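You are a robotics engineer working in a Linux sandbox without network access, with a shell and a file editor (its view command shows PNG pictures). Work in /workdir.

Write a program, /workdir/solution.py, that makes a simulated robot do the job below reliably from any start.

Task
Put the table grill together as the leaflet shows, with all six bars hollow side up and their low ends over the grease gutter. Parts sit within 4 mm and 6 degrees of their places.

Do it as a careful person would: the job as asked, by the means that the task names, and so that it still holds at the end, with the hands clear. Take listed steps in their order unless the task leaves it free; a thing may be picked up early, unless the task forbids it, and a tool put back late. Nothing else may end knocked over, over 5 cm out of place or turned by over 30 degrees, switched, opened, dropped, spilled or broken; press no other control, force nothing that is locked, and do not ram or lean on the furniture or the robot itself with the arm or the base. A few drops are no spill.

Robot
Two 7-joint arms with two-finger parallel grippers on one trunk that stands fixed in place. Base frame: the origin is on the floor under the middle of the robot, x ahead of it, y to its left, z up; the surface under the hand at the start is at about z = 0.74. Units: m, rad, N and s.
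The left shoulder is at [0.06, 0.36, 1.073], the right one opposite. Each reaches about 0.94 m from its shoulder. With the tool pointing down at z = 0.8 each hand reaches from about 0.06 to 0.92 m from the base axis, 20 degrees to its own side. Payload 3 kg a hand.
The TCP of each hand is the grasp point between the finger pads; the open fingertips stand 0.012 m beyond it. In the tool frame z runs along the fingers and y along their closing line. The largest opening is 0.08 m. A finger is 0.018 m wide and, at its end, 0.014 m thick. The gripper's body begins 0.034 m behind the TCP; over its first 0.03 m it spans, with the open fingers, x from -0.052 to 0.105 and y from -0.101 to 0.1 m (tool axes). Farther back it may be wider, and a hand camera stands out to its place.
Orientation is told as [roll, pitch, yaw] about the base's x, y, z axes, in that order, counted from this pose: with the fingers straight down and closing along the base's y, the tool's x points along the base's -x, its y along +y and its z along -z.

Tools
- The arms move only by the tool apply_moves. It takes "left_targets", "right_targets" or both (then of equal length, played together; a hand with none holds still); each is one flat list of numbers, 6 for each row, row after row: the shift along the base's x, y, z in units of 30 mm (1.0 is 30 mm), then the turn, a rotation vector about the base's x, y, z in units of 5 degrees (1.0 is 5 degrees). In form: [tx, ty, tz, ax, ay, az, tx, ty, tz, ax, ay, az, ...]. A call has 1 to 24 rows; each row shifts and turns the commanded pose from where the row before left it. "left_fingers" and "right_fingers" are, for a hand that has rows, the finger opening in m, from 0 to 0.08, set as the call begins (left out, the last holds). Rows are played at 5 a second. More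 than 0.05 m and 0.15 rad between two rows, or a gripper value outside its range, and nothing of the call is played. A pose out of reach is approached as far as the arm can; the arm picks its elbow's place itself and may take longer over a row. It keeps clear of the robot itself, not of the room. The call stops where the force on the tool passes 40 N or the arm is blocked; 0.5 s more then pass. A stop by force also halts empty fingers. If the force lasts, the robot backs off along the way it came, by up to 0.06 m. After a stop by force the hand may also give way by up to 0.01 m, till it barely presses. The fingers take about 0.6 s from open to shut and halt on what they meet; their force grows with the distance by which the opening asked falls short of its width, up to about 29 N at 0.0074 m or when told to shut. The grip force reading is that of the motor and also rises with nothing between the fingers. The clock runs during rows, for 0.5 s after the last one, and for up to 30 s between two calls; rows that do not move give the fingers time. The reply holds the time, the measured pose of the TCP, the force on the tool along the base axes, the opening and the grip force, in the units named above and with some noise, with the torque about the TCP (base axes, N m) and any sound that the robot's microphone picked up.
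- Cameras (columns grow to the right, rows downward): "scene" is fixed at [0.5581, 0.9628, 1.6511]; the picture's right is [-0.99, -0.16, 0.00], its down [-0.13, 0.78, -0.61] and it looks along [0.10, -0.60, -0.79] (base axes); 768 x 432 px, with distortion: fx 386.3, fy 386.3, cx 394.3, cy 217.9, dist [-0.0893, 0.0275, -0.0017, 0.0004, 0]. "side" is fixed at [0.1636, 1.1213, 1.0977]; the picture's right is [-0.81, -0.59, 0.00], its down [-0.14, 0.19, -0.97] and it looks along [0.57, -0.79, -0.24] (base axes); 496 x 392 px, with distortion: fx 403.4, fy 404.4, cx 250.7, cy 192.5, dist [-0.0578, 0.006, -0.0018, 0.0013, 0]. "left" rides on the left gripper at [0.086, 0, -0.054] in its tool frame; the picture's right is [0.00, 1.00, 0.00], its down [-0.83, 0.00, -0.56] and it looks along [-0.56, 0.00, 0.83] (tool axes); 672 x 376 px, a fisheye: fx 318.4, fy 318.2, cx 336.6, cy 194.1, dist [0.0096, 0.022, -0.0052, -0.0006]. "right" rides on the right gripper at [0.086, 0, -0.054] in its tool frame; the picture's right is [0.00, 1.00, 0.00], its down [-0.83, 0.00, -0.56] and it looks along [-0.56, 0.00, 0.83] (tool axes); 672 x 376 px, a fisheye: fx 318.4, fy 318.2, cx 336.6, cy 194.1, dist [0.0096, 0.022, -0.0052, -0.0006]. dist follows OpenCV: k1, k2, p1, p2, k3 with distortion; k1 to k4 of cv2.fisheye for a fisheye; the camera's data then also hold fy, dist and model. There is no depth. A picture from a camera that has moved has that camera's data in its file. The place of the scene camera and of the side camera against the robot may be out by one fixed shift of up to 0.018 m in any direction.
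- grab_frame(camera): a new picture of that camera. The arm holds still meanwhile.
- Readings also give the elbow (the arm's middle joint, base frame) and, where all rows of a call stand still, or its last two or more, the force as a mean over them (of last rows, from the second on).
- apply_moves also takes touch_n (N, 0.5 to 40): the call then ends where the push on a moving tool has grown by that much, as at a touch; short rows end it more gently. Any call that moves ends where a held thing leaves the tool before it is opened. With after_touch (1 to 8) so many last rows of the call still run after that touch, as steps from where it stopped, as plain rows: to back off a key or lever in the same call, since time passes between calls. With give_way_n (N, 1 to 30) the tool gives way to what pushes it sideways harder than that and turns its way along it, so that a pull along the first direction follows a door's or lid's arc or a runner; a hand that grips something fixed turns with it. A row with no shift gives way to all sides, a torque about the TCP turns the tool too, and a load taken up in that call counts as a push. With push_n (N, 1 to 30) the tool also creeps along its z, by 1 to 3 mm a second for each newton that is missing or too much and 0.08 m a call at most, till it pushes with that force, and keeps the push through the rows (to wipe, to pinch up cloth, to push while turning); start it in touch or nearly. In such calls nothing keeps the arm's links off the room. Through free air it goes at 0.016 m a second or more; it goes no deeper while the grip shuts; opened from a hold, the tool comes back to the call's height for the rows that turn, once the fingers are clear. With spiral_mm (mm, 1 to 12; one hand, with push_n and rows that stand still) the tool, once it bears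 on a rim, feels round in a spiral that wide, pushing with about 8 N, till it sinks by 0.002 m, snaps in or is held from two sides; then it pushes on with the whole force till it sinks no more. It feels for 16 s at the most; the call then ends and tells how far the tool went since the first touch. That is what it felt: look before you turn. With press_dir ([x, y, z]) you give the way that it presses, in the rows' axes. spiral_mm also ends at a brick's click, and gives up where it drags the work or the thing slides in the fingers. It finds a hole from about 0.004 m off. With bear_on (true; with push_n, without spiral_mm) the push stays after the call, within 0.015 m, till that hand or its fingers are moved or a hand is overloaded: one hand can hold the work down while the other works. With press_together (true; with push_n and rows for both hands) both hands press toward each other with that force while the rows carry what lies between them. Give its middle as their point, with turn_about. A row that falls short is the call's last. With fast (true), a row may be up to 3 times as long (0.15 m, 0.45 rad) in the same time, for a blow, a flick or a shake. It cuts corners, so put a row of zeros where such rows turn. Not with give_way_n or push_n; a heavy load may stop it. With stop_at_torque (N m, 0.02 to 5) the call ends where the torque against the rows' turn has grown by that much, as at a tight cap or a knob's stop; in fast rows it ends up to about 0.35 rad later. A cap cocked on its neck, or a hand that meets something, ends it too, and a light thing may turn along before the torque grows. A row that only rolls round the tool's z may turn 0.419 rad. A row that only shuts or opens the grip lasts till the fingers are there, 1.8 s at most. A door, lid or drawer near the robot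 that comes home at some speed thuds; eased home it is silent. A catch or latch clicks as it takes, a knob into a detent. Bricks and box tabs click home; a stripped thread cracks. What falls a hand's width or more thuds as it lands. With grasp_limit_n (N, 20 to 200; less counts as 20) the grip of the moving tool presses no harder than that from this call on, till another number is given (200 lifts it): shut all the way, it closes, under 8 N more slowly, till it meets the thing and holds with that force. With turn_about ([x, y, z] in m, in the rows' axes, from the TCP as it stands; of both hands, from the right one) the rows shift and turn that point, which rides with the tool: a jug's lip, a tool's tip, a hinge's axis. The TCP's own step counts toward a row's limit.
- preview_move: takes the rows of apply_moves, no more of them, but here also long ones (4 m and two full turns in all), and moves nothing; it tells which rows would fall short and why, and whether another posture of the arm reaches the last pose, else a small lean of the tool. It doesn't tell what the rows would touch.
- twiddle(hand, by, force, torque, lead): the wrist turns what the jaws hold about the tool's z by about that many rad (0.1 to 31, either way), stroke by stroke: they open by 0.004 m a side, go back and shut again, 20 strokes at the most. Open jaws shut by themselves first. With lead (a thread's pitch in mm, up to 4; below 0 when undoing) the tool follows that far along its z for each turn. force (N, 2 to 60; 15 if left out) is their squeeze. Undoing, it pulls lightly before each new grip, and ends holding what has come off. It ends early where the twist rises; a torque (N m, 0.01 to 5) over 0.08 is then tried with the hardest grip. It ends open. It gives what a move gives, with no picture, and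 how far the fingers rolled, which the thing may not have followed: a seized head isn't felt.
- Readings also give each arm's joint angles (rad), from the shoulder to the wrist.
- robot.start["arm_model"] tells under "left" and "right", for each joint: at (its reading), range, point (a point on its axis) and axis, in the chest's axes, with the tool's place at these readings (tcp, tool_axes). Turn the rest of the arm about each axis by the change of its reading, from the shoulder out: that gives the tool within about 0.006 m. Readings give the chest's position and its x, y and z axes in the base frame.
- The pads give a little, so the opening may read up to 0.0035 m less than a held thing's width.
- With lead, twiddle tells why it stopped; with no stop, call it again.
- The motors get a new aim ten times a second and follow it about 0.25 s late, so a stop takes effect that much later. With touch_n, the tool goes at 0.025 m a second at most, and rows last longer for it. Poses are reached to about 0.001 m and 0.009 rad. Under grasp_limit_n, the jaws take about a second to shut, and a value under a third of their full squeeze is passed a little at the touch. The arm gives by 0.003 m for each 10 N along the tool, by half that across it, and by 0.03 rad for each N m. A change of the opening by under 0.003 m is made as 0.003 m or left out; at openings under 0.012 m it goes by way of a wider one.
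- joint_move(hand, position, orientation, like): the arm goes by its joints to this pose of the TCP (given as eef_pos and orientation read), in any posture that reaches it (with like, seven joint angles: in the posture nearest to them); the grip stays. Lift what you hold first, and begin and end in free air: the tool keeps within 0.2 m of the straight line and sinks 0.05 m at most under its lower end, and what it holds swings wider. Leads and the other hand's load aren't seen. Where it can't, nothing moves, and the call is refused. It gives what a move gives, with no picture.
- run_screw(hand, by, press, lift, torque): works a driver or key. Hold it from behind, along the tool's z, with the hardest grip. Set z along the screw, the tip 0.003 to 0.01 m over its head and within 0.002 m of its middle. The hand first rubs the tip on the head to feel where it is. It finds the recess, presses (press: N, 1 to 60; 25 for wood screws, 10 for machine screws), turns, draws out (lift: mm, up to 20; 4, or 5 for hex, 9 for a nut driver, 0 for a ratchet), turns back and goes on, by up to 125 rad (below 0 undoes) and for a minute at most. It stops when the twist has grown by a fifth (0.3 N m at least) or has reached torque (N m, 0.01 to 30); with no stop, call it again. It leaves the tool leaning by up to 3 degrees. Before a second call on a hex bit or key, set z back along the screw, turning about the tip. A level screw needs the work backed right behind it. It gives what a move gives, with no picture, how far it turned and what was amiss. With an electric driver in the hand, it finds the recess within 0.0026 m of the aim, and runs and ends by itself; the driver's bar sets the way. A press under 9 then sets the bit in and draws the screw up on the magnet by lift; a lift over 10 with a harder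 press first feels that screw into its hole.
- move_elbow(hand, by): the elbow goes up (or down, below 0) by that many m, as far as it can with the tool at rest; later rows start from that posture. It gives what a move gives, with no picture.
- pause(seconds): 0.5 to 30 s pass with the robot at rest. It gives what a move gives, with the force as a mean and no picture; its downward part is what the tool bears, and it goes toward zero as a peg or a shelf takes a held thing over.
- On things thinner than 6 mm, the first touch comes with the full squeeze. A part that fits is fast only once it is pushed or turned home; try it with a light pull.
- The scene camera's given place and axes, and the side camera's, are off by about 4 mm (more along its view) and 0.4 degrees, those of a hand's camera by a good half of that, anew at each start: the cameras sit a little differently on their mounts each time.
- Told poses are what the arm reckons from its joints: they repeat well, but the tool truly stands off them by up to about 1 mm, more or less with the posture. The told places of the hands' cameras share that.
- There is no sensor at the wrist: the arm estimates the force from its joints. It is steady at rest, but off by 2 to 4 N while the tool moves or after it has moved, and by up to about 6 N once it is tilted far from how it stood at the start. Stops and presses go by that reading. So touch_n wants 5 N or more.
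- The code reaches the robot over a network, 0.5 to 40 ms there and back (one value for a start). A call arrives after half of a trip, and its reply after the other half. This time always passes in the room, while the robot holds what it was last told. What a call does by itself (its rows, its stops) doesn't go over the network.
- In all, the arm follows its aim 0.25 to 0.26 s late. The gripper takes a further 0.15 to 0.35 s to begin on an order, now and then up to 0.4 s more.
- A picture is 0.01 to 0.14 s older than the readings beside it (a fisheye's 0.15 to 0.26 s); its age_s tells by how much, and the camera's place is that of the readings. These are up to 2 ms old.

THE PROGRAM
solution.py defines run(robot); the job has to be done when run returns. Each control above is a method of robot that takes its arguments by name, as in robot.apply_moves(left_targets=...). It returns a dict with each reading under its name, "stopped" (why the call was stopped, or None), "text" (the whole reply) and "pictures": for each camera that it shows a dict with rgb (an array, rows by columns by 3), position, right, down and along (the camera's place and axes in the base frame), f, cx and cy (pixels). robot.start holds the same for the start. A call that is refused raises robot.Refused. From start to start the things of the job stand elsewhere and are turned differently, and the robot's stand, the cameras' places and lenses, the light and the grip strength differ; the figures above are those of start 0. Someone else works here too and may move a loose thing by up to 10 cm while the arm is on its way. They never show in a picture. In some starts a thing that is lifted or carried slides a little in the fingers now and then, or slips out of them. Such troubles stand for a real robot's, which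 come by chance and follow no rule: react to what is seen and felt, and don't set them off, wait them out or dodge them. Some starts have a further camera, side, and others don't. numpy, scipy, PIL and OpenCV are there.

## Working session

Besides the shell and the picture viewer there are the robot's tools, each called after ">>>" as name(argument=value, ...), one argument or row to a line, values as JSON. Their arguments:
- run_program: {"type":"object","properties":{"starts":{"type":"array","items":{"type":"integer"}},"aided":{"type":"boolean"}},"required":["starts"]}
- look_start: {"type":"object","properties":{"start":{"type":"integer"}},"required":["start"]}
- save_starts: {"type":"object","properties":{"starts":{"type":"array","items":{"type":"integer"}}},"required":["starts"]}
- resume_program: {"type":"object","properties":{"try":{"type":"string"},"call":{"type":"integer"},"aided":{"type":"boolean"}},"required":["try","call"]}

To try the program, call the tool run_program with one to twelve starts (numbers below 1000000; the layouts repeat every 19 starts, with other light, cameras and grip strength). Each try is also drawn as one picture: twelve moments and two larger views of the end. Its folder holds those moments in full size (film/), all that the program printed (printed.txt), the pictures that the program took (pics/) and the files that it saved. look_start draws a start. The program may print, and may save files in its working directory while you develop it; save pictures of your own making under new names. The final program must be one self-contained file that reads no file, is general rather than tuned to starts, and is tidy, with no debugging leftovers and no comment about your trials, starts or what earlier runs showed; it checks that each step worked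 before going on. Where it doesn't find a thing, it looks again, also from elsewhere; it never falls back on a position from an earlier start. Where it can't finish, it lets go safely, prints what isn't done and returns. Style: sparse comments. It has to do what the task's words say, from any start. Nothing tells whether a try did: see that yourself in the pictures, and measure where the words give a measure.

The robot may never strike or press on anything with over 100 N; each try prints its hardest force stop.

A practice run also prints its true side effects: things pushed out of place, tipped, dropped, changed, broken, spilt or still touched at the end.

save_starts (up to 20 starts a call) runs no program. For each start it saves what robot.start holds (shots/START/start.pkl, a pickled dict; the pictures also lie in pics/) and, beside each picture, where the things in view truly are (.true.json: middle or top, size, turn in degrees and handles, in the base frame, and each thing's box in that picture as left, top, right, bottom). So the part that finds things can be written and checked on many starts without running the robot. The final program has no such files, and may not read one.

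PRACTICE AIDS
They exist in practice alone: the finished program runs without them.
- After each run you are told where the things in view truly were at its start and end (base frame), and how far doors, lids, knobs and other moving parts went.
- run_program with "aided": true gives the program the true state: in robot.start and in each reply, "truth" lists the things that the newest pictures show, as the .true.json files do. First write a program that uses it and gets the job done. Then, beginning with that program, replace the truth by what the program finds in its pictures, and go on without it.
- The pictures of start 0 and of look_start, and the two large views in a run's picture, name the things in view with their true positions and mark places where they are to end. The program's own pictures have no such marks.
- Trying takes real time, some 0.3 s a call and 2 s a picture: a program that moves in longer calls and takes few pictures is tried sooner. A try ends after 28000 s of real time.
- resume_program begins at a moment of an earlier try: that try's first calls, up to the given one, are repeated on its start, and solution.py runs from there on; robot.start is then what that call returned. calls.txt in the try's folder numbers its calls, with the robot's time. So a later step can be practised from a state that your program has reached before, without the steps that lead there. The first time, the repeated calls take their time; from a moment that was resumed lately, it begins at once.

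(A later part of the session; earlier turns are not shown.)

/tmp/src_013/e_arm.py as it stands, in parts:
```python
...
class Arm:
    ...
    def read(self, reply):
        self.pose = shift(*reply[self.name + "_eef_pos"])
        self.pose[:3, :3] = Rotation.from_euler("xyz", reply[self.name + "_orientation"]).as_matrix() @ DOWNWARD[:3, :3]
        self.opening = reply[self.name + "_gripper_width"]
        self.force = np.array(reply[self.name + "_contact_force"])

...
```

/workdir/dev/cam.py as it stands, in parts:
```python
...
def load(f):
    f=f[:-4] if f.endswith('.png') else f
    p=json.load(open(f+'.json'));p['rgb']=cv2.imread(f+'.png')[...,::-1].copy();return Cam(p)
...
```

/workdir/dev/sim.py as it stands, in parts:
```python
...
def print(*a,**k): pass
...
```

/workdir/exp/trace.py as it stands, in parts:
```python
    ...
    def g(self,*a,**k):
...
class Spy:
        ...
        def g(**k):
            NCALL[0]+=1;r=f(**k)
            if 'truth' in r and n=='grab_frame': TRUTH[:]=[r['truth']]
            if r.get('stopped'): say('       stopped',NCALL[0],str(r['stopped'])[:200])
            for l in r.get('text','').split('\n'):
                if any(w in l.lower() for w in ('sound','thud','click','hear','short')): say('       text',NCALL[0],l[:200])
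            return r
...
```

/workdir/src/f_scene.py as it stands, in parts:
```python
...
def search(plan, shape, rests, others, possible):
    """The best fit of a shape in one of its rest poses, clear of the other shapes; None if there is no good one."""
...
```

```bash
cd /workdir; cat src/h_lookout.py src/i_job.py; cat exp/common.py exp/trace.py
```

```text
class Lookout:
    """Keeps the scene in step with what the hands' cameras show."""

    def __init__(self, robot):
        self.arms = [Arm(robot, "left"), Arm(robot, "right")]
        self.scene = None

    def use(self, arm):
        for other in self.arms:
            if other is not arm and np.linalg.norm((other.pose - other.home)[:3, 3]) > 0.03:
                other.travel(other.home)

    def scan(self, x, opening=None):
        """Pictures of the whole table, by arm."""
        views = {}
        for arm, stops in zip(self.arms, ((0.56, 0.27), (-0.26, 0.02))):
            self.use(arm)
            views[arm] = [arm.overlook(np.array([x, y, TABLE_Z]), shift(x, y) @ DOWNWARD, opening, 0.38) for y in stops]
        return views

    def survey(self):
        first = {arm: arm.look() for arm in self.arms}
        for x in (0.68, 0.75, 0.62):
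            views = []
            for arm, own in self.scan(x, 0.08).items():
                calibrate([first[arm]] + own)
                views += own
            front, plan, found = table_front(views + list(first.values())), Plan(views), []
            for shape in (BRAZIER, BAR_SET, RAIL_SET, PAN, GUTTER):
                fit = search(plan, shape, [shift(z=TABLE_Z)], found, lambda points: on_table(front, points))
                if fit is None:
                    break
                found.append((shape, fit.pose))
            else:
                self.scene = Scene(front, *[pose for _, pose in found])
                return
        raise Stuck("not all of the grill's parts could be found")

    def find(self, thing):
        """Looks for a thing round where it was last seen, then all over the table."""
        scene, last = self.scene, thing.pose[:3, 3]
        others = scene.blockers(thing, *scene.riders(thing))
        arm = min(self.arms, key=lambda arm: np.linalg.norm(arm.shoulder - last) - len(scene.riders(arm)))
        for wide in (False, True, True):
            if wide:
                plan = Plan(sum(self.scan(0.7).values(), []))
            else:
                self.use(arm)
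                views = [arm.overlook(np.array([last[0], last[1] + y, TABLE_Z]), shift(*last) @ DOWNWARD, None, 0.36)
                         for y in (-0.06, 0.06)]
                plan = Plan(views, last[:2] - 0.18, last[:2] + 0.18)
            fit = search(plan, scene.whole(thing), [shift(z=TABLE_Z)], others, lambda points: on_table(scene.front, points))
            if fit:
                thing.put(fit.pose)
                thing.lost = False
                return
        raise Stuck(f"the {thing.name} could not be found")

    def locate(self, thing, views):
        """Updates the pose of something that stands on the table, with all that it carries. A later view refines it."""
        scene, first = self.scene, len(views) == 1
        guess = shift(z=TABLE_Z - thing.pose[2, 3]) @ thing.pose
        doubt = spread(3, 3, 0.5, 0, 0, 1) if thing.kind else spread(3, 3, 1, 0, 0, 1) if first else spread(1, 1, 1, 0, 0, 0.3)
        fit = Fit(scene.whole(thing), guess, views, doubt, scene.blockers(thing, *scene.riders(thing)))
        if fit.latest < 0.45:
            thing.lost = True
            raise Trouble(f"the {thing.name} is no longer where it was")
        thing.put(fit.pose)

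    def watch(self, view):
        """Makes sure that the things which a picture shows well have not been moved."""
        scene = self.scene
        for thing in scene.things:
            if thing.carrier is None and thing.shape.edges.size + len(scene.riders(thing)):
                shape = scene.whole(thing)
                if view.sees(carry(thing.pose, shape.points)).mean() > 0.6:
                    self.locate(thing, [view])

    def measure(self, part, views, doubt):
        """Updates the seat of a part on its carrier. Tells whether it was seen there."""
        fit = Fit(part.shape, part.pose, views, doubt, self.scene.blockers(part))
        if fit.support > 0.55:
            part.put(fit.pose, part.carrier)
        return fit.support > 0.55

    def check_hold(self, arm, part):
        if arm.opening < 1.2 * MM:
            part.put(part.pose)
            part.lost = True
            raise Trouble(f"the {part.name} has left the fingers")

    def look_holding(self, arm, part):
        """Takes a picture, and updates how the part lies in the fingers."""
        self.check_hold(arm, part)
        view = arm.look()
        steady, slid = (Fit(part.shape, part.pose, [view], doubt, self.scene.blockers(), reach, inv(part.seat))
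                        for doubt, reach in ((spread(1.5, 0.3, 0.7, 1, 0.7, 0.3), 8), (spread(6, 0.4, 4, 3, 6, 0.3), 32)))
        fit = slid if slid.support > steady.support + 0.1 else steady
        if steady.count > 15:
            if fit.support < 0.5:
                raise Stuck(f"the {part.name} lies askew in the fingers")
            part.put(fit.pose, arm)
        view.load = [(part.shape, part.pose)]
        return view

    def inspect(self, arm, parts):
        """Measures how parts sit in their places, from two sides where one of them seems not to."""
        views, centre = [], np.mean([part.pose[:3, 3] for part in parts], axis=0)
        for yaw in (0, -40 * DEG * np.sign(wrap(arm.heading(arm.pose)[0] + arm.side))):
            views.append(arm.overlook(centre, turn(z=yaw) @ arm.pose, distance=0.27))
            self.locate(self.scene.brazier, views)
            unseen = [part for part in parts if not self.measure(part, views, part.kind.play)]
            parts = [part for part in parts if part in unseen or not part.sits(1.5, 2)]
            if not parts:
                return
        for part in unseen:
            part.place, part.lost = None, True
class Job(Lookout):
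    PATIENCE = 6

    def __init__(self, robot):
        super().__init__(robot)
        self.arranged, self.drags, self.done = False, 0, False
        self.origin = self.goal = None

    def grasp(self, arm, part, grip, tool):
        if arm.feel_to(tool):
            arm.fingers(0.0)
            if abs(arm.opening - part.kind.width) < 1.5 * MM:
                return
            arm.fingers(part.kind.gap)
        part.failed_grips.append((arm, grip))
        raise Trouble(f"the fingers did not get hold of the {part.name}")

    def pick(self, arm, part, grip, goal):
        kind, base = part.kind, part.carrier or part
        self.use(arm)
        hover = shift(z=kind.top - carry(grip, [0, 0, 0.012])[2] + 0.014)
        views = [arm.overlook(part.pose[:3, 3], part.pose @ grip, kind.gap)]
        self.locate(base, views)
        arm.travel(hover @ part.pose @ grip)
        views.append(arm.look())
        self.locate(base, views)
        if base is not part and not self.measure(part, views, spread(2, 0.7, 1, 1, 0.3, 0.3)):
            part.lost = True
            raise Trouble(f"the {part.name} is no longer where it was")
        arm.slide(shift(z=-5 * MM) @ hover @ part.pose @ grip)
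        self.grasp(arm, part, grip, part.pose @ grip)
        self.origin, self.goal = Berth(part.seat, part.carrier), goal
        part.carrier, part.seat = arm, inv(grip)
        arm.slide(shift(z=0.04) @ arm.aim, step=0.005)

    def clearance(self, part, pose):
        """How far over a pose the held part must be let go, for the hand to stay off the other things."""
        around = self.scene.relief([thing for thing in self.scene.things if thing is not part])
        overlap = around.overlap(pose @ inv(part.seat), part.kind.hand)
        return np.clip(overlap + 2 * MM, 0.3 * MM, part.kind.drop + 2 * MM)

    def place(self, arm, part, berth):
        def tool(height):
            return shift(z=height) @ berth.pose @ inv(part.seat)

        def look():
            views.append(self.look_holding(arm, part))
            if berth.carrier:
                self.locate(berth.carrier, views[:1] + views[1:][-1:])
            elif len(views) == 1:
                self.watch(views[0])

        views, hover = [], part.kind.hover
        high = max(arm.CLEAR_Z + 0.02 - tool(0)[2, 3], hover + 0.02)
        arm.travel(tool(high))
        look()
        arm.slide(tool(high - 0.01))
        for attempt in range(5):
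            if not arm.feel_to(tool(hover)):
                raise Trouble(f"the {part.name} met something")
            look()
            aside = from_vector(np.roll([1, 0, 0, 0, 0, 0], 1) * (0, 0, 1, -1, 0)[attempt] * MM)
            height = self.clearance(part, berth.pose)
            arm.slide(tool(hover - 5 * MM) @ aside)
            arm.feel_to(tool(height) @ aside)
            look()
            if close(shift(z=-height) @ part.pose, berth.pose, 3, 3):
                self.let_go(arm, part, berth)
                return
            arm.slide(shift(z=hover - height) @ arm.aim, step=0.005)
        raise Trouble(f"the {part.name} did not go home")

    def let_go(self, arm, part, berth):
        arm.fingers(part.kind.gap)
        part.seat, part.carrier, part.place = berth.seat, berth.carrier, berth.place
        arm.slide(shift(z=0.03) @ arm.aim, step=0.005)

    def deliver(self, part):
        arm, scene = part.carrier, self.scene
        self.check_hold(arm, part)
        self.use(arm)
        self.place(arm, part, Planner(scene, self.arms).destination(arm, part, self.goal, self.origin))
        if part.place is not None:
            self.inspect(arm, [other for other in scene.riders(scene.brazier)
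                               if other.kind is part.kind and other.place is not None])

    def adjust(self, tray):
        """Takes a placed tray by its rim again and shifts it by what it is off."""
        brazier, kind = self.scene.brazier, tray.kind
        seat = facing(kind.places[tray.place], tray.seat)
        arm, grip, start = Planner(self.scene, self.arms).regrip(tray, brazier.pose @ seat)
        start = inv(brazier.pose) @ start
        self.use(arm)
        views = [arm.overlook(brazier.pose[:3, 3] + 0.06 * UP, brazier.pose @ start, kind.gap)]
        self.locate(brazier, views)
        arm.travel(shift(z=0.03) @ brazier.pose @ start)
        self.locate(brazier, views + [arm.look()])
        arm.slide(shift(z=0.02) @ brazier.pose @ start)
        self.grasp(arm, tray, grip, brazier.pose @ start)
        goal = brazier.pose @ seat @ grip
        arm.play([shift(z=2 * MM) @ pose for pose in [arm.aim] + arm.between(arm.aim, goal, 0.002)] + [goal])
        self.let_go(arm, tray, Berth(seat, brazier, tray.place))
        self.inspect(arm, [tray])

    def nudge(self, part):
        """Slides a bar along its notches by the friction of the fingertips on its edges."""
        brazier = self.scene.brazier
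        arm, touch = Planner(self.scene, self.arms).touch(part)
        self.use(arm)
        arm.travel(shift(z=0.02) @ part.pose @ touch, 0.012)
        self.locate(brazier, [arm.look()])
        arm.slide(shift(z=0.008) @ part.pose @ touch)
        arm.slide(shift(z=TABLE_Z - brazier.pose[2, 3] - 3 * MM) @ part.pose @ touch, step=0.002)
        way = (inv(part.seat) @ part.kind.places[part.place])[0, 3]
        arm.slide(shift(*part.pose[:3, 0] * (way + np.sign(way) * 1.5 * MM)) @ arm.aim, step=0.002)
        arm.slide(shift(z=0.02) @ arm.aim, step=0.005)
        part.seat = part.seat @ shift(way)
        self.inspect(arm, [part])

    def drag(self, arm, grip, goal):
        brazier = self.scene.brazier
        self.use(arm)
        views = [arm.overlook(carry(brazier.pose, [0, 0, 0.06]), brazier.pose @ grip, 0.016, 0.3)]
        self.watch(views[0])
        arm.travel(shift(z=0.035) @ brazier.pose @ grip)
        self.locate(brazier, views + [arm.look()])
        if not arm.feel_to(brazier.pose @ grip):
            raise Trouble("the fingers did not get round the brazier's wall")
        arm.fingers(0.0)
        if 2 * MM < arm.opening < 8 * MM:
            self.drags += 1
            arm.slide(shift(*(goal - brazier.pose)[:2, 3]) @ arm.aim, step=0.008)
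            brazier.put(shift(*(arm.pose - brazier.pose @ grip)[:2, 3]) @ brazier.pose)
        arm.fingers(0.016)
        arm.slide(shift(z=0.03) @ arm.aim, step=0.005)
        self.locate(brazier, [arm.overlook(carry(brazier.pose, [0, 0, 0.06]), arm.pose)])

    def arrange(self):
        """Takes one step towards a layout in which the arms reach every part and place."""
        planner = Planner(self.scene, self.arms)
        for _, goal, clear in planner.stations():
            aside = clear and planner.set_aside(goal)
            if aside:
                arm, grip, spot = aside
                return self.pick(arm, planner.gutter, grip, Berth(spot))
            if not clear and goal is self.scene.brazier.pose:
                break
            if not clear and self.drags < 5:
                return self.drag(*planner.drag(goal)[1:], goal)
        self.arranged = True

    def step(self):
        scene = self.scene
        lost = [thing for thing in scene.things if thing.lost]
        held = [part for part in scene.parts if part.held]
        astray = scene.astray()
        if lost:
            self.arranged = False
            self.find(lost[0])
        elif held:
            self.deliver(held[0])
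        elif astray:
            astray[0].corrections += 1
            (self.nudge if astray[0].kind is BAR_KIND else self.adjust)(astray[0])
        elif not scene.todo():
            arm = min(self.arms, key=lambda arm: np.linalg.norm((arm.pose - scene.brazier.pose)[:3, 3]))
            self.use(arm)
            self.inspect(arm, [part for part in scene.parts if part.kind is not PAN_KIND])
            self.done = not scene.todo() and not scene.astray()
        elif not self.arranged:
            self.arrange()
        else:
            move = Planner(scene, self.arms).next_step()
            if move is None:
                self.arranged = False
                raise Trouble(f"no arm can take a {scene.todo()[0].name} to its place")
            self.pick(*move)

    def work(self):
        self.survey()
        troubles = 0
        for _ in range(120):
            try:
                self.step()
            except Trouble as trouble:
                print(f"Trying again: {trouble}.")
                troubles += 1
            if self.done:
                return
            if troubles > self.PATIENCE:
                break
        raise Stuck("too many steps went wrong")

    def finish(self):
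        self.use(None)


def run(robot):
    job = Job(robot)
    try:
        job.work()
        print("The grill is put together.")
    except (Stuck, Trouble) as reason:
        print(f"Not finished: {reason}.")
    job.finish()
np.set_printoptions(suppress=True,precision=1,linewidth=200)
def tpose(c,yaw,z=0.74): return shift(c[0],c[1],z)@turn(z=yaw*DEG)
def things(robot,cams=('scene',)):
    T=[]
    for c in cams: T+=robot.grab_frame(camera=c).get('truth',[])
    return T
def truelayout(T0):
    T=[]
    for t in T0:
        if not any(o['name']==t['name'] and o['centre']==t['centre'] for o in T): T.append(t)
    g=lambda n:[t for t in T if t['name']==n];L={}
    t=g('table brazier')[0];L['brazier']=tpose(t['centre'],t['yaw'])@shift(y=0.018)
    t=g('coal pan')[0];L['pan']=tpose(t['centre'],t['yaw'])
    t=g('grease gutter')[0];L['gutter']=tpose(t['centre'],t['yaw'])
    r=g('notched rail');L['rails']=tpose(np.mean([t['centre'] for t in r],0),r[0]['yaw'])
    r=g('grill bar');L['bars']=tpose(np.mean([t['centre'] for t in r],0),r[0]['yaw']+90)
    return L
def fmt(T):
    v=to_vector(T);return '%s %s'%((v[:3]/MM).round(1),(v[3:]/DEG).round(1))
def grip(x,y,z,tilt): return shift(x*MM,y*MM,z*MM)@turn(y=tilt*DEG)@DOWNWARD
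import json,pickle
LOG=[]
_look=Arm.look
def look(self):
    v=_look(self);LOG.append(dict(arm=self.name,tool=self.pose.tolist(),opening=self.opening,mount=self.mount.tolist()));json.dump(LOG,open('log.json','w'));return v
Arm.look=look
import time,traceback
T0=time.time()
_Fit=Fit.__init__
NAMES={id(BRAZIER):'brazier',id(PAN):'pan',id(GUTTER):'gutter',id(RAIL):'rail',id(BAR):'bar',id(BAR_SET):'barset',id(RAIL_SET):'railset'}
OUT=open('trace.txt','w')
JOB=[]
NCALL=[0]
def say(*a): print(*a,file=OUT,flush=True)
_whole=Scene.whole
def whole(self,thing):
    s=_whole(self,thing);s.label=NAMES.get(id(thing.shape),thing.name)+'+';return s
Scene.whole=whole
def finit(self,shape,guess,views,doubt,*a,**k):
    _Fit(self,shape,guess,views,doubt,*a,**k)
    name=getattr(shape,'label',None) or NAMES.get(id(shape),'set')
    say('     fit',name,'v',[getattr(v,'n',-1) for v in views],'d',fmt(inv(guess)@self.pose),'sup %.2f %.2f n %d'%(self.support,self.latest,self.count),'err',(self.error/np.r_[[MM]*3,[DEG]*3]).round(1))
    FITS.append(dict(shape=name.rstrip('+'),views=[getattr(v,'n',-1) for v in views],pose=self.pose.tolist(),support=float(self.support)));json.dump(FITS,open('fits.json','w'))
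FITS=[]
Fit.__init__=finit
_look2=Arm.look
def look2(self):
    v=_look2(self);v.n=len(LOG)-1
    if TRUTH:
        LOG[-1]['truth']=[[t['name'],t['centre'],t['yaw']] for t in TRUTH[0]]
        for p in (JOB[0].scene.riders(self) if JOB and JOB[0].scene else []):
            c=[t['centre'] for t in TRUTH[0] if p.name.split()[-1] in t['name']]
            mid=carry(p.pose,[0,0,p.kind.top/2])
            if c: c=np.array(min(c,key=lambda c:np.linalg.norm(c-mid)));say('   truth held',v.n,p.name,(carry(inv(self.pose),c)/MM).round(1),'off',(((c-mid)@p.pose[:3,:3])/MM).round(1))
    return v
TRUTH=[]
Arm.look=look2
_play=Arm.play
def play(self,poses,opening=None,touch=None):
    ok=_play(self,poses,opening,touch)
    e=inv(poses[-1])@self.pose
    if not ok or opening is not None or touch or np.linalg.norm(e[:3,3])>0.0015: say('       play',NCALL[0],self.name,'ok' if ok else 'STOP',touch,'miss',fmt(e),'F',self.force,'w %.1f'%(self.opening/MM))
    return ok
Arm.play=play
def show(x):
    if isinstance(x,Berth): return 'berth(%s %s %s)'%(x.carrier and x.carrier.name,x.place,fmt(x.seat))
    if isinstance(x,list): return str([show(y) for y in x])
    return x.name if hasattr(x,'name') else fmt(x) if isinstance(x,np.ndarray) and x.shape==(4,4) else str(x)[:30]
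def snapshot():
    j=JOB[0]
    if j.scene is None: return
    S=j.scene;idx={id(t):i for i,t in enumerate(S.things)};idx.update({id(a):a.name for a in j.arms})
    SNAPS.append(dict(call=NCALL[0],view=len(LOG),front=list(S.front),mounts=[a.mount.tolist() for a in j.arms],things=[dict(seat=t.seat.tolist(),pose=t.pose.tolist(),carrier=idx.get(id(t.carrier)),place=t.place,lost=bool(t.lost)) for t in S.things]))
    for k in ('goal','origin'):
        b=getattr(j,k,None);SNAPS[-1][k]=b and [b.seat.tolist(),idx.get(id(b.carrier)),b.place and int(b.place)]
    r=j.arms[0].robot.start;SNAPS[-1]['extra']=json.loads(json.dumps({k:r[k] for k in ('arm_model','chest position')},default=lambda a:a.tolist()))
    json.dump(SNAPS,open('snaps.json','w'))
SNAPS=[]
def traced(name):
    f=getattr(Job,name)
    def g(self,*a,**k):
        if not JOB: JOB.append(self)
        say(name,' '.join(show(x) for x in a),'call %d t %.0f cpu %.0f'%(NCALL[0],time.time()-T0,time.process_time()));snapshot()
        try: return f(self,*a,**k)
        except (Trouble,Stuck) as e:
            if not hasattr(e,'said'): e.said=1;say('!!',type(e).__name__,e)
            raise
        finally:
            if name=='inspect':
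                for p in a[1]:
                    if p.place is not None: say('  => error',p.name,p.place,fmt(min((inv(p.kind.places[p.place])@p.seat@h for h in HALF_TURNS),key=lambda T:-T[0,0])))
    setattr(Job,name,g)
for n in ('survey','find','pick','place','let_go','inspect','drag','arrange','finish','nudge','adjust','hand_over','right'):
    if hasattr(Job,n): traced(n)
class Spy:
    def __init__(s,r): s.r=r;s.start=r.start;s.Refused=r.Refused
    def __getattr__(s,n):
        f=getattr(s.r,n)
        def g(**k):
            NCALL[0]+=1;r=f(**k)
            if 'truth' in r and n=='grab_frame': TRUTH[:]=[r['truth']]
            if r.get('stopped'): say('       stopped',NCALL[0],str(r['stopped'])[:200])
            for l in r.get('text','').split('\n'):
                if any(w in l.lower() for w in ('sound','thud','click','hear','short')): say('       text',NCALL[0],l[:200])
            return r
        return g
_run=run
def run(robot):
    try: _run(Spy(robot))
    except Exception: say(traceback.format_exc());print(traceback.format_exc()[-300:])
    print('real %.0f cpu %.0f'%(time.time()-T0,time.process_time()))
```

>>> run_program(
  starts=[100,101,102,103,104,105],
  aided=true,
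)

```text
start 100: the program ran to its end; ended at 601 s after 308 calls; force stops 0; side effects: none; picture: runs/020_start100/film.png
truly, at the start (base frame, m): table brazier middle [0.843, 0.012, 0.789], turned -92.0 degrees; coal pan middle [0.84, 0.482, 0.754], turned 8.0 degrees; grease gutter middle [0.638, 0.007, 0.75], turned 84.0 degrees; notched rail middle [0.794, 0.298, 0.771], turned 8.0 degrees; notched rail middle [0.8, 0.249, 0.771], turned 8.0 degrees; grill bar middle [0.786, -0.204, 0.769], turned -89.0 degrees; grill bar middle [0.786, -0.244, 0.769], turned -89.0 degrees; grill bar middle [0.787, -0.284, 0.769], turned -89.0 degrees; grill bar middle [0.788, -0.324, 0.769], turned -89.0 degrees; grill bar middle [0.789, -0.364, 0.769], turned -89.0 degrees; grill bar middle [0.79, -0.404, 0.769], turned -89.0 degrees; slotted block middle [0.797, 0.273, 0.752], turned -82.0 degrees
truly, at the end (base frame, m): table brazier middle [0.683, 0.049, 0.789], turned -92.0 degrees; coal pan middle [0.703, 0.046, 0.778], turned -92.0 degrees; grease gutter middle [0.603, 0.052, 0.808], turned 87.0 degrees; notched rail middle [0.761, 0.045, 0.831], turned -93.0 degrees; notched rail middle [0.641, 0.051, 0.823], turned -93.0 degrees; grill bar middle [0.691, 0.102, 0.846], turned -93.0 degrees; grill bar middle [0.694, 0.138, 0.846], turned -93.0 degrees; grill bar middle [0.69, 0.066, 0.846], turned -93.0 degrees; grill bar middle [0.685, -0.042, 0.846], turned -93.0 degrees; grill bar middle [0.688, 0.03, 0.846], turned -93.0 degrees; grill bar middle [0.686, -0.006, 0.846], turned -93.0 degrees
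The grill is put together.
real 548 cpu 55

start 101: the program ran to its end; ended at 573 s after 286 calls; force stops 0; side effects: none; picture: runs/020_start101/film.png
truly, at the start (base frame, m): table brazier middle [0.789, 0.171, 0.789], turned -89.0 degrees; coal pan middle [0.681, 0.626, 0.754], turned -92.0 degrees; grease gutter middle [0.622, 0.167, 0.75], turned -78.0 degrees; notched rail middle [0.708, 0.441, 0.771], turned 5.0 degrees; notched rail middle [0.712, 0.391, 0.771], turned 5.0 degrees; grill bar middle [0.665, -0.055, 0.769], turned -78.0 degrees; grill bar middle [0.673, -0.095, 0.769], turned -78.0 degrees; grill bar middle [0.682, -0.134, 0.769], turned -78.0 degrees; grill bar middle [0.69, -0.173, 0.769], turned -78.0 degrees; grill bar middle [0.698, -0.212, 0.769], turned -78.0 degrees; grill bar middle [0.707, -0.251, 0.769], turned -78.0 degrees; notched block middle [0.686, -0.153, 0.754], turned -78.0 degrees; slotted block middle [0.71, 0.416, 0.752], turned -85.0 degrees
truly, at the end (base frame, m): table brazier middle [0.641, 0.183, 0.789], turned -85.0 degrees; coal pan middle [0.658, 0.185, 0.778], turned -86.0 degrees; grease gutter middle [0.559, 0.178, 0.808], turned -86.0 degrees; notched rail middle [0.598, 0.18, 0.823], turned -86.0 degrees; notched rail middle [0.718, 0.19, 0.831], turned 95.0 degrees; grill bar middle [0.641, 0.237, 0.846], turned 95.0 degrees; grill bar middle [0.638, 0.273, 0.846], turned -85.0 degrees; grill bar middle [0.646, 0.202, 0.846], turned -85.0 degrees; grill bar middle [0.649, 0.13, 0.846], turned -85.0 degrees; grill bar middle [0.648, 0.166, 0.846], turned -85.0 degrees; grill bar middle [0.654, 0.094, 0.846], turned -85.0 degrees
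Trying again: the brazier is no longer where it was.
The grill is put together.
real 535 cpu 55

start 102: the program ran to its end; ended at 621 s after 324 calls; force stops 0; side effects: none; picture: runs/020_start102/film.png
truly, at the start (base frame, m): table brazier middle [0.899, 0.104, 0.789], turned -93.0 degrees; coal pan middle [0.833, 0.521, 0.754], turned 164.0 degrees; grease gutter middle [0.684, 0.273, 0.75], turned -99.0 degrees; notched rail middle [0.864, 0.37, 0.771], turned -4.0 degrees; notched rail middle [0.861, 0.32, 0.771], turned -4.0 degrees; grill bar middle [0.773, -0.115, 0.769], turned -98.0 degrees; grill bar middle [0.767, -0.155, 0.769], turned -98.0 degrees; grill bar middle [0.762, -0.194, 0.769], turned -98.0 degrees; grill bar middle [0.756, -0.234, 0.769], turned -98.0 degrees; grill bar middle [0.751, -0.274, 0.769], turned -98.0 degrees; grill bar middle [0.746, -0.313, 0.769], turned -98.0 degrees; notched block middle [0.759, -0.214, 0.754], turned -98.0 degrees; slotted block middle [0.862, 0.345, 0.752], turned -94.0 degrees
truly, at the end (base frame, m): table brazier middle [0.717, 0.121, 0.789], turned -93.0 degrees; coal pan middle [0.733, 0.119, 0.778], turned 87.0 degrees; grease gutter middle [0.636, 0.126, 0.808], turned 87.0 degrees; notched rail middle [0.794, 0.118, 0.831], turned -93.0 degrees; notched rail middle [0.674, 0.123, 0.823], turned -93.0 degrees; grill bar middle [0.719, 0.031, 0.846], turned -92.0 degrees; grill bar middle [0.726, 0.211, 0.846], turned -92.0 degrees; grill bar middle [0.72, 0.067, 0.846], turned -92.0 degrees; grill bar middle [0.721, 0.103, 0.846], turned -92.0 degrees; grill bar middle [0.722, 0.139, 0.846], turned -92.0 degrees; grill bar middle [0.724, 0.175,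 0.846], turned -92.0 degrees
The grill is put together.
real 565 cpu 57

start 103: the program ran to its end; ended at 505 s after 263 calls; force stops 0; side effects: none; picture: runs/020_start103/film.png
truly, at the start (base frame, m): table brazier middle [0.781, 0.201, 0.789], turned 0.0 degrees; coal pan middle [0.662, 0.708, 0.754], turned -67.0 degrees; grease gutter middle [0.711, 0.34, 0.75], turned -4.0 degrees; notched rail middle [0.785, 0.512, 0.771], turned 4.0 degrees; notched rail middle [0.788, 0.462, 0.771], turned 4.0 degrees; grill bar middle [0.639, -0.035, 0.769], turned -56.0 degrees; grill bar middle [0.661, -0.068, 0.769], turned -56.0 degrees; grill bar middle [0.683, -0.102, 0.769], turned -56.0 degrees; grill bar middle [0.706, -0.135, 0.769], turned -56.0 degrees; grill bar middle [0.728, -0.168, 0.769], turned -56.0 degrees; grill bar middle [0.75, -0.202, 0.769], turned -56.0 degrees; notched block middle [0.695, -0.118, 0.754], turned -56.0 degrees
truly, at the end (base frame, m): table brazier middle [0.725, 0.142, 0.789], turned 0.0 degrees; coal pan middle [0.725, 0.16, 0.778], turned 0.0 degrees; grease gutter middle [0.725, 0.06, 0.808], turned 179.0 degrees; notched rail middle [0.727, 0.22, 0.831], turned -1.0 degrees; notched rail middle [0.725, 0.1, 0.823], turned -1.0 degrees; grill bar middle [0.743, 0.149, 0.846], turned 179.0 degrees; grill bar middle [0.779, 0.147, 0.846], turned -1.0 degrees; grill bar middle [0.815, 0.147, 0.846], turned 179.0 degrees; grill bar middle [0.671, 0.146, 0.846], turned -1.0 degrees; grill bar middle [0.635, 0.148, 0.846], turned -1.0 degrees; grill bar middle [0.707, 0.147, 0.846], turned -1.0 degrees
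The grill is put together.
real 481 cpu 53

start 104: the program ran to its end; ended at 317 s after 149 calls; force stops 0; side effects: none; picture: runs/020_start104/film.png
truly, at the start (base frame, m): table brazier middle [0.813, 0.06, 0.789], turned -85.0 degrees; coal pan middle [0.749, 0.505, 0.754], turned 57.0 degrees; grease gutter middle [0.623, 0.169, 0.75], turned -86.0 degrees; notched rail middle [0.821, 0.329, 0.771], turned 6.0 degrees; notched rail middle [0.827, 0.279, 0.771], turned 6.0 degrees; grill bar middle [0.742, -0.182, 0.769], turned -95.0 degrees; grill bar middle [0.738, -0.222, 0.769], turned -95.0 degrees; grill bar middle [0.734, -0.262, 0.769], turned -95.0 degrees; grill bar middle [0.731, -0.301, 0.769], turned -95.0 degrees; grill bar middle [0.727, -0.341, 0.769], turned -95.0 degrees; grill bar middle [0.724, -0.381, 0.769], turned -95.0 degrees; notched block middle [0.733, -0.281, 0.754], turned -95.0 degrees
truly, at the end (base frame, m): table brazier middle [0.693, 0.062, 0.789], turned -85.0 degrees; coal pan middle [0.71, 0.064, 0.778], turned -86.0 degrees; grease gutter middle [0.689, 0.304, 0.75], turned -89.0 degrees; notched rail middle [0.651, 0.058, 0.823], turned -85.0 degrees; notched rail middle [0.77, 0.069, 0.831], turned -85.0 degrees; grill bar middle [0.742, -0.182, 0.769], turned -95.0 degrees; grill bar middle [0.738, -0.222, 0.769], turned -95.0 degrees; grill bar middle [0.734, -0.262, 0.769], turned -95.0 degrees; grill bar middle [0.731, -0.301, 0.769], turned -95.0 degrees; grill bar middle [0.727, -0.341, 0.769], turned -95.0 degrees; grill bar middle [0.724, -0.381, 0.769], turned -95.0 degrees
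Trying again: the gutter has left the fingers.
Trying again: the left arm was stopped on its way.
Trying again: the coal pan has left the fingers.
Trying again: the gutter is no longer where it was.
Not finished: the gutter could not be found.
real 286 cpu 37

start 105: the program ran to its end; ended at 593 s after 316 calls; force stops 0; side effects: none; picture: runs/020_start105/film.png
truly, at the start (base frame, m): table brazier middle [0.823, 0.221, 0.789], turned 80.0 degrees; coal pan middle [0.765, 0.692, 0.754], turned 153.0 degrees; grease gutter middle [0.646, 0.213, 0.75], turned -92.0 degrees; notched rail middle [0.751, 0.51, 0.771], turned 3.0 degrees; notched rail middle [0.753, 0.46, 0.771], turned 3.0 degrees; grill bar middle [0.791, -0.05, 0.769], turned -120.0 degrees; grill bar middle [0.771, -0.084, 0.769], turned -120.0 degrees; grill bar middle [0.751, -0.119, 0.769], turned -120.0 degrees; grill bar middle [0.731, -0.154, 0.769], turned -120.0 degrees; grill bar middle [0.711, -0.188, 0.769], turned -120.0 degrees; grill bar middle [0.691, -0.223, 0.769], turned -120.0 degrees; notched block middle [0.741, -0.136, 0.754], turned -120.0 degrees
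truly, at the end (base frame, m): table brazier middle [0.721, 0.221, 0.789], turned 80.0 degrees; coal pan middle [0.701, 0.224, 0.778], turned -100.0 degrees; grease gutter middle [0.798, 0.195, 0.808], turned -100.0 degrees; notched rail middle [0.644, 0.234, 0.831], turned -100.0 degrees; notched rail middle [0.763, 0.214, 0.823], turned -100.0 degrees; grill bar middle [0.712, 0.204, 0.846], turned -100.0 degrees; grill bar middle [0.731, 0.311, 0.846], turned -100.0 degrees; grill bar middle [0.719, 0.24, 0.846], turned -100.0 degrees; grill bar middle [0.724, 0.275, 0.846], turned -100.0 degrees; grill bar middle [0.706, 0.169, 0.846], turned -100.0 degrees; grill bar middle [0.7, 0.133, 0.846], turned -100.0 degrees
The grill is put together.
real 561 cpu 54
```

```bash
cd /workdir; cat > dev/grade.py <<'E'
"""grade.py RUNPREFIX : errors of the parts in the brazier's frame from the last truth seen (needs result text saved)"""
import sys,glob,json,re
print(glob.glob('runs/%s*'%sys.argv[1]))
E
ls runs/020_start104; grep -v "^     fit" runs/020_start104/trace.txt | cut -c1-170 | head -150
```

```text
calls.txt
film
film.png
fits.json
log.json
pics
printed.txt
snaps.json
solution.py
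trace.txt
survey  call 0 t 0 cpu 1
       play 4 left ok None miss [0.7 0.3 0.8] [ 0.1 -0.1  0.2] F [ 1.2 -0.1  1.6] w 80.0
       play 6 left ok None miss [0.6 0.  0.3] [ 0.1 -0.1  0.2] F [ 0.8 -0.8  1.7] w 80.0
       play 9 right ok None miss [-0.1  0.5 -0.1] [ 0.1 -0.1  0. ] F [ 1.4 -0.7 -1.8] w 80.0
       play 11 right ok None miss [0.5 0.1 0. ] [ 0.1 -0.1  0. ] F [-0.5 -0.8 -0.6] w 80.0
arrange  call 12 t 47 cpu 16
pick left gutter [36.  12.5 19. ] [180.  -0.   0.] berth(None None [613.  338.5 740. ] [ 0.  0. 90.]) call 12 t 57 cpu 19
       play 14 left ok None miss [-0.8 -0.7  0.5] [ 0.   0.1 -0.1] F [ 0.3 -0.8 -0.7] w 10.7
       play 17 left ok 7.0 miss [ 0.3 -0.  -0.8] [0.1 0.2 0.1] F [ 1.7 -0.5  2.2] w 10.7
       play 20 left ok 7.0 miss [-0.4  0.4  0.2] [0.1 0.2 0.1] F [ 1.5 -0.2  1.3] w 10.7
       play 21 left ok None miss [ 0.5  0.2 -0.1] [ 0.1 -0.2  0.1] F [ 1.  -0.4  0.6] w 2.6
place left gutter berth(None None [613.  338.5 740. ] [ 0.  0. 90.]) call 22 t 77 cpu 19
   truth held 8 gutter [-36.4  12.8   8.4] off [-0.4 -0.3  1. ]
       stopped 26 stopped in row 16 (left hand): the held thing left the tool; the commanded pose is now the measured one
       play 26 left STOP 7.0 miss [-0.2 -0.5 -0.3] [ 0.2 -0.4  0.1] F [1.  0.1 1. ] w 0.0
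!! Trouble the gutter has left the fingers
find gutter call 26 t 87 cpu 19
arrange  call 30 t 91 cpu 20
drag left [  0. -81.  57.] [  0. 180.   0.] [711.5  61.9 739.3] [ -0.    0.  -85.1] call 30 t 94 cpu 23
       play 31 left ok None miss [ 0.1  0.4 -0.1] [-0.   0.1 -0. ] F [ 1.8 -1.3  0.8] w 16.0
       play 34 left ok 7.0 miss [ 0.2 -0.3  0.8] [ 0.1  0.2 -0.1] F [ 1.3 -1.9  1.3] w 16.0
       play 36 left ok 7.0 miss [-0.4  0.4  0.2] [ 0.1  0.2 -0.1] F [0.7 0.5 0.1] w 16.0
       play 37 left ok None miss [-0.2  0.8  0. ] [0.1 0.1 0.1] F [3.1 0.5 0.2] w 4.0
       play 38 left ok None miss [ 1.  -0.4  3.9] [ 0.1 -0.1  0.1] F [ 5.1  0.9 -2.8] w 4.0
       play 39 left ok None miss [-1.1  0.9 -4.1] [-0.  0. -0.] F [ 1.5 -0.5 -0.7] w 16.0
arrange  call 42 t 113 cpu 23
pick left coal pan [-21.9 -53.5  25.8] [  -0. -170.   -0.] berth(brazier 0 [ 0.  0. 24.] [0. 0. 0.]) call 42 t 115 cpu 25
       play 43 left ok None miss [-0.2  0.5  0.6] [ 0.  -0.1 -0.1] F [ 1.3 -1.  -1.9] w 12.0
       play 46 left ok 7.0 miss [-0.3  0.6 -0. ] [ 0.2 -0.  -0.1] F [ 1.2 -0.2  0.4] w 12.0
       play 49 left ok 7.0 miss [0.2 0.6 0.1] [ 0.2 -0.  -0.1] F [ 0.5 -1.3  1.9] w 12.0
       play 50 left ok None miss [ 0.1  0.2 -0. ] [-0.2  0.3 -0.1] F [-0.9 -1.9  4.9] w 2.9
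place left coal pan berth(brazier 0 [ 0.  0. 24.] [0. 0. 0.]) call 51 t 127 cpu 25
       stopped 52 stopped in row 7 (left hand): the held thing left the tool; the commanded pose is now the measured one
       text 52 heard: thud
       play 52 left STOP None miss [441.2  97.4  98.5] [-6.6 -0.2 36.1] F [0.7 0.2 0.4] w 0.0
!! Trouble the left arm was stopped on its way
find coal pan call 52 t 129 cpu 25
arrange  call 56 t 134 cpu 26
pick left coal pan [-21.9 -53.5  25.8] [  -0. -170.   -0.] berth(brazier 0 [ 0.  0. 24.] [0. 0. 0.]) call 56 t 135 cpu 28
       play 57 left ok None miss [-0.2 -0.3 -0.8] [ 0.2  0.1 -0.3] F [ 1.4 -0.9  1.8] w 12.0
       play 60 left ok 7.0 miss [-0.3 -0.7 -0.3] [-0.1 -0.1  0. ] F [ 1.2 -1.1  2.6] w 12.0
       play 63 left ok 7.0 miss [-0.4 -0.3  0.1] [-0.1 -0.1 -0.2] F [ 0.6 -0.4  1.7] w 12.0
       play 64 left ok None miss [-0.3 -0.2  0.1] [-0.1 -0.1  0. ] F [ 0.5 -0.5  1.8] w 2.9
place left coal pan berth(brazier 0 [ 0.  0. 24.] [0. 0. 0.]) call 65 t 149 cpu 28
   truth held 20 coal pan [-22.1  52.7  11.9] off [-2.2 -0.8 -3.3]
       play 70 left ok 7.0 miss [-0.1 -0.  -0.7] [-0.  -0.2 -0.3] F [-0.1  0.2 -1.1] w 2.9
   truth held 21 coal pan [-21.8  52.8  11.2] off [-1.9 -0.4 -2.4]
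       play 73 left ok 7.0 miss [-0.3 -0.5 -1.4] [-0.1 -0.4 -0. ] F [ 0.  -0.6  1.9] w 2.9
   truth held 22 coal pan [-22.3  53.   11.4] off [-1.5  0.1 -2. ]
let_go left coal pan berth(brazier 0 [ 0.  0. 24.] [0. 0. 0.]) call 74 t 170 cpu 29
       play 75 left ok None miss [-0.7 -0.5  0. ] [-0.2  0.2 -0. ] F [ 0.9 -0.5  1.3] w 11.8
inspect left ['coal pan'] call 76 t 172 cpu 29
  => error coal pan 0 [-0.8 -1.2  0. ] [ 0.  -0.  -0.9]
pick left rail [ 0. -0. 30.] [180.  -0.   0.] berth(brazier 1 [  0. -60.  62.] [  0.   0. 180.]) call 78 t 174 cpu 29
       play 79 left ok None miss [ 0.8  0.2 -0.7] [-0.  -0.   0.2] F [-0.7 -1.3  0.7] w 17.8
       play 82 left ok 7.0 miss [ 0.4 -0.5 -0.6] [-0.2  0.1  0. ] F [ 0.2 -0.2  0.8] w 17.8
       play 85 left ok 7.0 miss [ 0.3  0.1 -0.1] [-0.2  0.   0.1] F [-0.1 -0.1  0.9] w 17.8
       play 86 left ok None miss [ 0.2  0.2 -0.2] [0.2 0.  0.1] F [ 0.  -0.6  1.1] w 6.1
place left rail berth(brazier 1 [  0. -60.  62.] [  0.   0. 180.]) call 87 t 188 cpu 30
   truth held 26 rail [-2.3  0.2 10.1] off [-2.3 -0.2 -1.1]
       play 91 left ok 7.0 miss [-0.2 -0.3  0.1] [-0.3  0.1 -0. ] F [ 0.6 -0.9 -3.8] w 6.1
   truth held 27 rail [-1.1 -0.5 10.4] off [ 1.1  0.2 -1.9]
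       play 94 left ok 7.0 miss [-0.1  0.  -1. ] [-0.1 -0.1 -0. ] F [ 2.1 -2.   0.1] w 6.1
   truth held 28 rail [-1.2 -0.  10.2] off [ 1.3 -0.5 -1.3]
let_go left rail berth(brazier 1 [  0. -60.  62.] [  0.   0. 180.]) call 95 t 206 cpu 31
       play 96 left ok None miss [-0.3 -0.1  0.4] [-0.  -0.1 -0. ] F [ 0.5 -1.8  1.8] w 17.9
inspect left ['rail'] call 97 t 209 cpu 31
  => error rail 1 [ 0.6 -0.3  0. ] [-0.  0.  0.]
pick left rail [ 0. -0. 30.] [180.  -0.   0.] berth(brazier 0 [ 0. 60. 70.] [  0.   0. 180.]) call 99 t 211 cpu 31
       play 100 left ok None miss [ 0.2 -0.5 -0.1] [ 0.1 -0.   0.1] F [-0.4 -1.8  0.6] w 17.9
       play 103 left ok 7.0 miss [-0.1 -0.7 -0.1] [ 0.3 -0.2 -0. ] F [ 0.9 -0.8  1.1] w 17.9
       play 106 left ok 7.0 miss [ 0.2 -0.3 -0.4] [-0.1  0.1  0.1] F [ 1.3 -1.   0.7] w 17.9
       play 107 left ok None miss [-0.2 -0.2  0.7] [-0.1  0.   0. ] F [-0.3 -0.7  3.4] w 6.1
place left rail berth(brazier 0 [ 0. 60. 70.] [  0.   0. 180.]) call 108 t 225 cpu 31
   truth held 32 rail [-1.2 -0.1  8.8] off [-1.2  0.1  0.2]
       play 112 left ok 7.0 miss [ 0.5 -0.4  0.7] [-0.  -0.1 -0.1] F [ 1.3 -0.9 -2.6] w 6.1
   truth held 33 rail [-2.  -0.6  8.6] off [ 0.3  0.1 -0.3]
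       play 115 left ok 7.0 miss [ 0.3  0.3 -0.8] [-0.2 -0.   0. ] F [ 5.2 -1.8 -0.2] w 6.1
   truth held 34 rail [-1.9 -0.6  9.8] off [ 0.7  0.1 -1.7]
let_go left rail berth(brazier 0 [ 0. 60. 70.] [  0.   0. 180.]) call 116 t 241 cpu 32
       play 117 left ok None miss [ 0.2 -0.1 -0.2] [-0.1 -0.   0. ] F [ 1.6 -0.9  2.1] w 17.9
inspect left ['rail', 'rail'] call 118 t 244 cpu 32
  => error rail 1 [ 0.7 -0.8  0.1] [-0.1 -0.  -0.1]
  => error rail 0 [-0.5 -0.4  0. ] [-0.5 -0.  -0.1]
pick left gutter [-36.  -12.5  19. ] [  0. 180.   0.] berth(brazier 0 [  0.  -99.5  58. ] [0. 0. 0.]) call 120 t 246 cpu 33
       play 121 left ok None miss [-0.2  0.1 -0.4] [-0.   0.   0.2] F [ 0.4 -1.4 -0.4] w 11.0
       play 124 left ok 7.0 miss [ 0.2  0.5 -0.5] [0.1 0.  0.1] F [ 0.9 -0.9  1.2] w 11.0
!! Trouble the gutter is no longer where it was
find gutter call 125 t 253 cpu 33
!! Stuck the gutter could not be found
finish  call 148 t 283 cpu 37
       play 149 right ok None miss [-0.2 -1.5  0.4] [0.3 0.  0.3] F [ 0.6  1.5 -1. ] w 80.0
```

View /workdir/runs/020_start104/film.png

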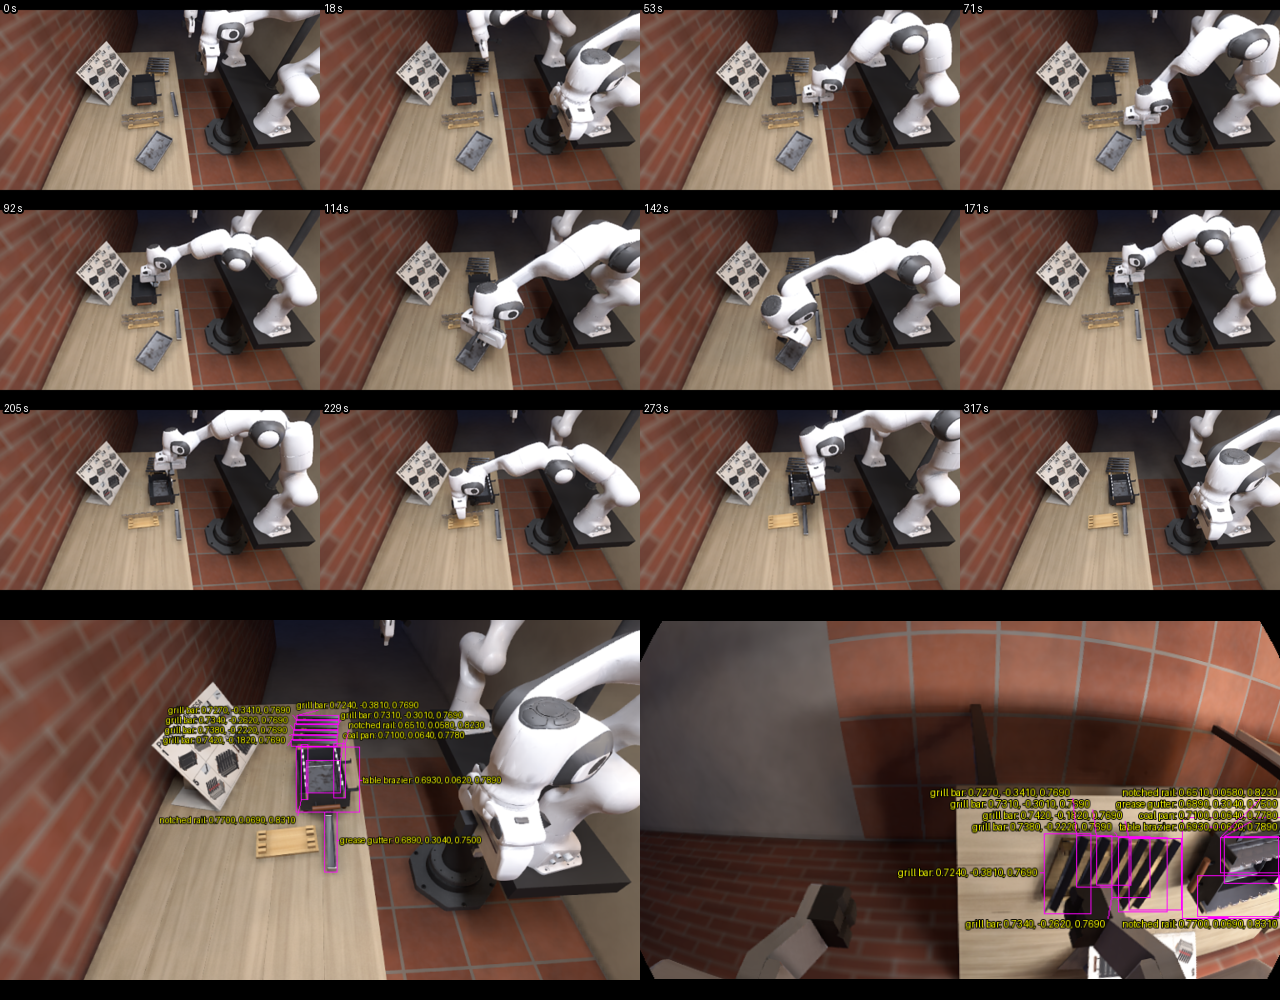

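```bash
cd /workdir; cat > dev/grade.py <<'E'
"""grade.py RUN : errors of the parts in the brazier's frame, from the truth logged in aided runs"""
import sys,glob,json,re,numpy as np
for d in sorted(glob.glob('runs/%s*'%sys.argv[1])):
    L=[l for l in json.load(open(d+'/log.json')) if 'truth' in l]
    tr=open(d+'/trace.txt').read()
    note=' | '.join(l[3:] for l in tr.split('\n') if l.startswith('!!'))
    extra=' '.join('%s%d'%(k,len(re.findall('^'+k,tr,re.M))) for k in ('drag','nudge','adjust','find') if re.search('^'+k,tr,re.M))
    if not L: print(d[5:],extra,note);continue
    T=L[-1]['truth'];g=lambda n:[t for t in T if n in t[0] and 'block' not in t[0]]
    if not g('brazier') or len(g('bar'))<6 or not g('pan') or not g('gutter'): print(d[5:],'incomplete',extra,note);continue
    b=g('brazier')[0];a=np.radians(b[2])
    bars=np.array([t[1] for t in g('bar')])[:,:2];u=np.linalg.svd(bars-bars.mean(0))[2][0];a2=np.arctan2(u[1],u[0])
    R=np.array([[np.cos(a),np.sin(a)],[-np.sin(a),np.cos(a)]])
    loc=lambda t:np.r_[R@(np.array(t[1][:2])-b[1][:2])*1000-[0,18],t[1][2]*1000]
    f=lambda v:'(%s)'%','.join('%.0f'%x for x in v)
    E={'pan':[loc(g('pan')[0])-[0,0,778]],'gut':[loc(g('gutter')[0])-[0,-99.5,808]],'rail':[loc(t)-([0,60,831] if loc(t)[1]>0 else [0,-60,823]) for t in g('rail')]}
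    E['bar']=[v-[x,-12,846] for v,x in zip(sorted((loc(t) for t in g('bar')),key=lambda v:v[0]),np.linspace(-90,90,6))]
    worst=max(np.linalg.norm(e) for v in E.values() for e in v)
    print(d[5:],'worst %.1f'%worst,'pan',f(E['pan'][0]),'gut',f(E['gut'][0]),'rail',*map(f,E['rail']),'bar y',f([e[1] for e in E['bar']]),extra,note)
E
python3 dev/grade.py 020; for d in runs/020*; do echo $d; grep "truth held" $d/trace.txt | awk '{$1="";$2="";print}' | python3 -c "
import sys,re
prev=None;o=[]
for l in sys.stdin:
    n=[float(x) for x in re.findall(r'-?\d+\.?\d*',l)];name=re.findall('[a-z]+',l)[-2]
    if max(map(abs,n[4:]))>2.4 or (prev and n[0]==prev[0]+1 and max(abs(a-b) for a,b in zip(n[1:4],prev[1:4]))>2): o.append('%d %s %s'%(n[0],name,n[4:]))
    prev=n
print('; '.join(o))"; done
```

```text
020_start100 worst 3.1 pan (2,2,0) gut (-0,1,0) rail (1,0,0) (-1,-0,0) bar y (2,0,0,-0,-1,-1) drag1 nudge2 adjust1 
020_start101 worst 2.7 pan (-1,-1,0) gut (-2,-1,0) rail (-1,-1,0) (-0,-1,0) bar y (-1,-1,1,-1,-3,-1) drag2 nudge1 find1 Trouble the brazier is no longer where it was
020_start102 worst 2.2 pan (1,-2,0) gut (-1,0,0) rail (-1,-1,0) (0,-1,0) bar y (-2,-2,-2,-1,-0,1) drag1 nudge1 adjust2 
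020_start103 worst 2.0 pan (0,0,0) gut (0,-0,0) rail (2,0,0) (0,0,0) bar y (0,-2,-1,1,-1,-1) drag1 nudge1 
020_start104 worst 362.6 pan (-1,-1,0) gut (-241,99,-58) rail (0,-0,0) (-0,-1,0) bar y (22,14,7,0,-7,-14) drag1 find3 Trouble the gutter has left the fingers | Trouble the left arm was stopped on its way | Trouble the gutter is no longer where it was | Stuck the gutter could not be found
020_start105 worst 12.3 pan (-1,2,0) gut (-12,1,0) rail (-1,0,0) (0,-1,0) bar y (-1,-0,-0,-1,0,-0) drag1 adjust2 
runs/020_start100
47 bar [2.5, 0.5, 0.5]; 53 bar [2.5, -0.3, 1.6]; 65 bar [2.5, -0.4, 1.4]
runs/020_start101
38 gutter [2.9, -0.2, 0.8]; 51 bar [3.0, 0.6, 0.3]
runs/020_start102
45 gutter [-1.1, -0.2, 3.7]; 56 bar [-3.6, 0.3, 1.5]; 57 bar [-6.6, -0.8, 1.0]; 77 bar [-2.9, 0.0, 0.9]; 83 bar [-3.7, -0.5, 1.3]
runs/020_start103
11 pan [2.8, 0.3, -1.2]; 30 gutter [-3.1, 0.6, 0.4]; 31 gutter [-2.8, 0.1, 0.6]; 41 bar [-2.9, -0.0, 0.1]; 42 bar [-2.5, 0.0, 0.1]; 68 bar [2.6, 0.3, 0.3]
runs/020_start104
20 pan [-2.2, -0.8, -3.3]
runs/020_start105
41 rail [3.4, 0.9, -0.9]; 50 gutter [10.9, 1.3, -4.3]; 51 gutter [13.1, 0.8, -2.3]; 63 bar [-2.9, 0.3, -4.0]
```

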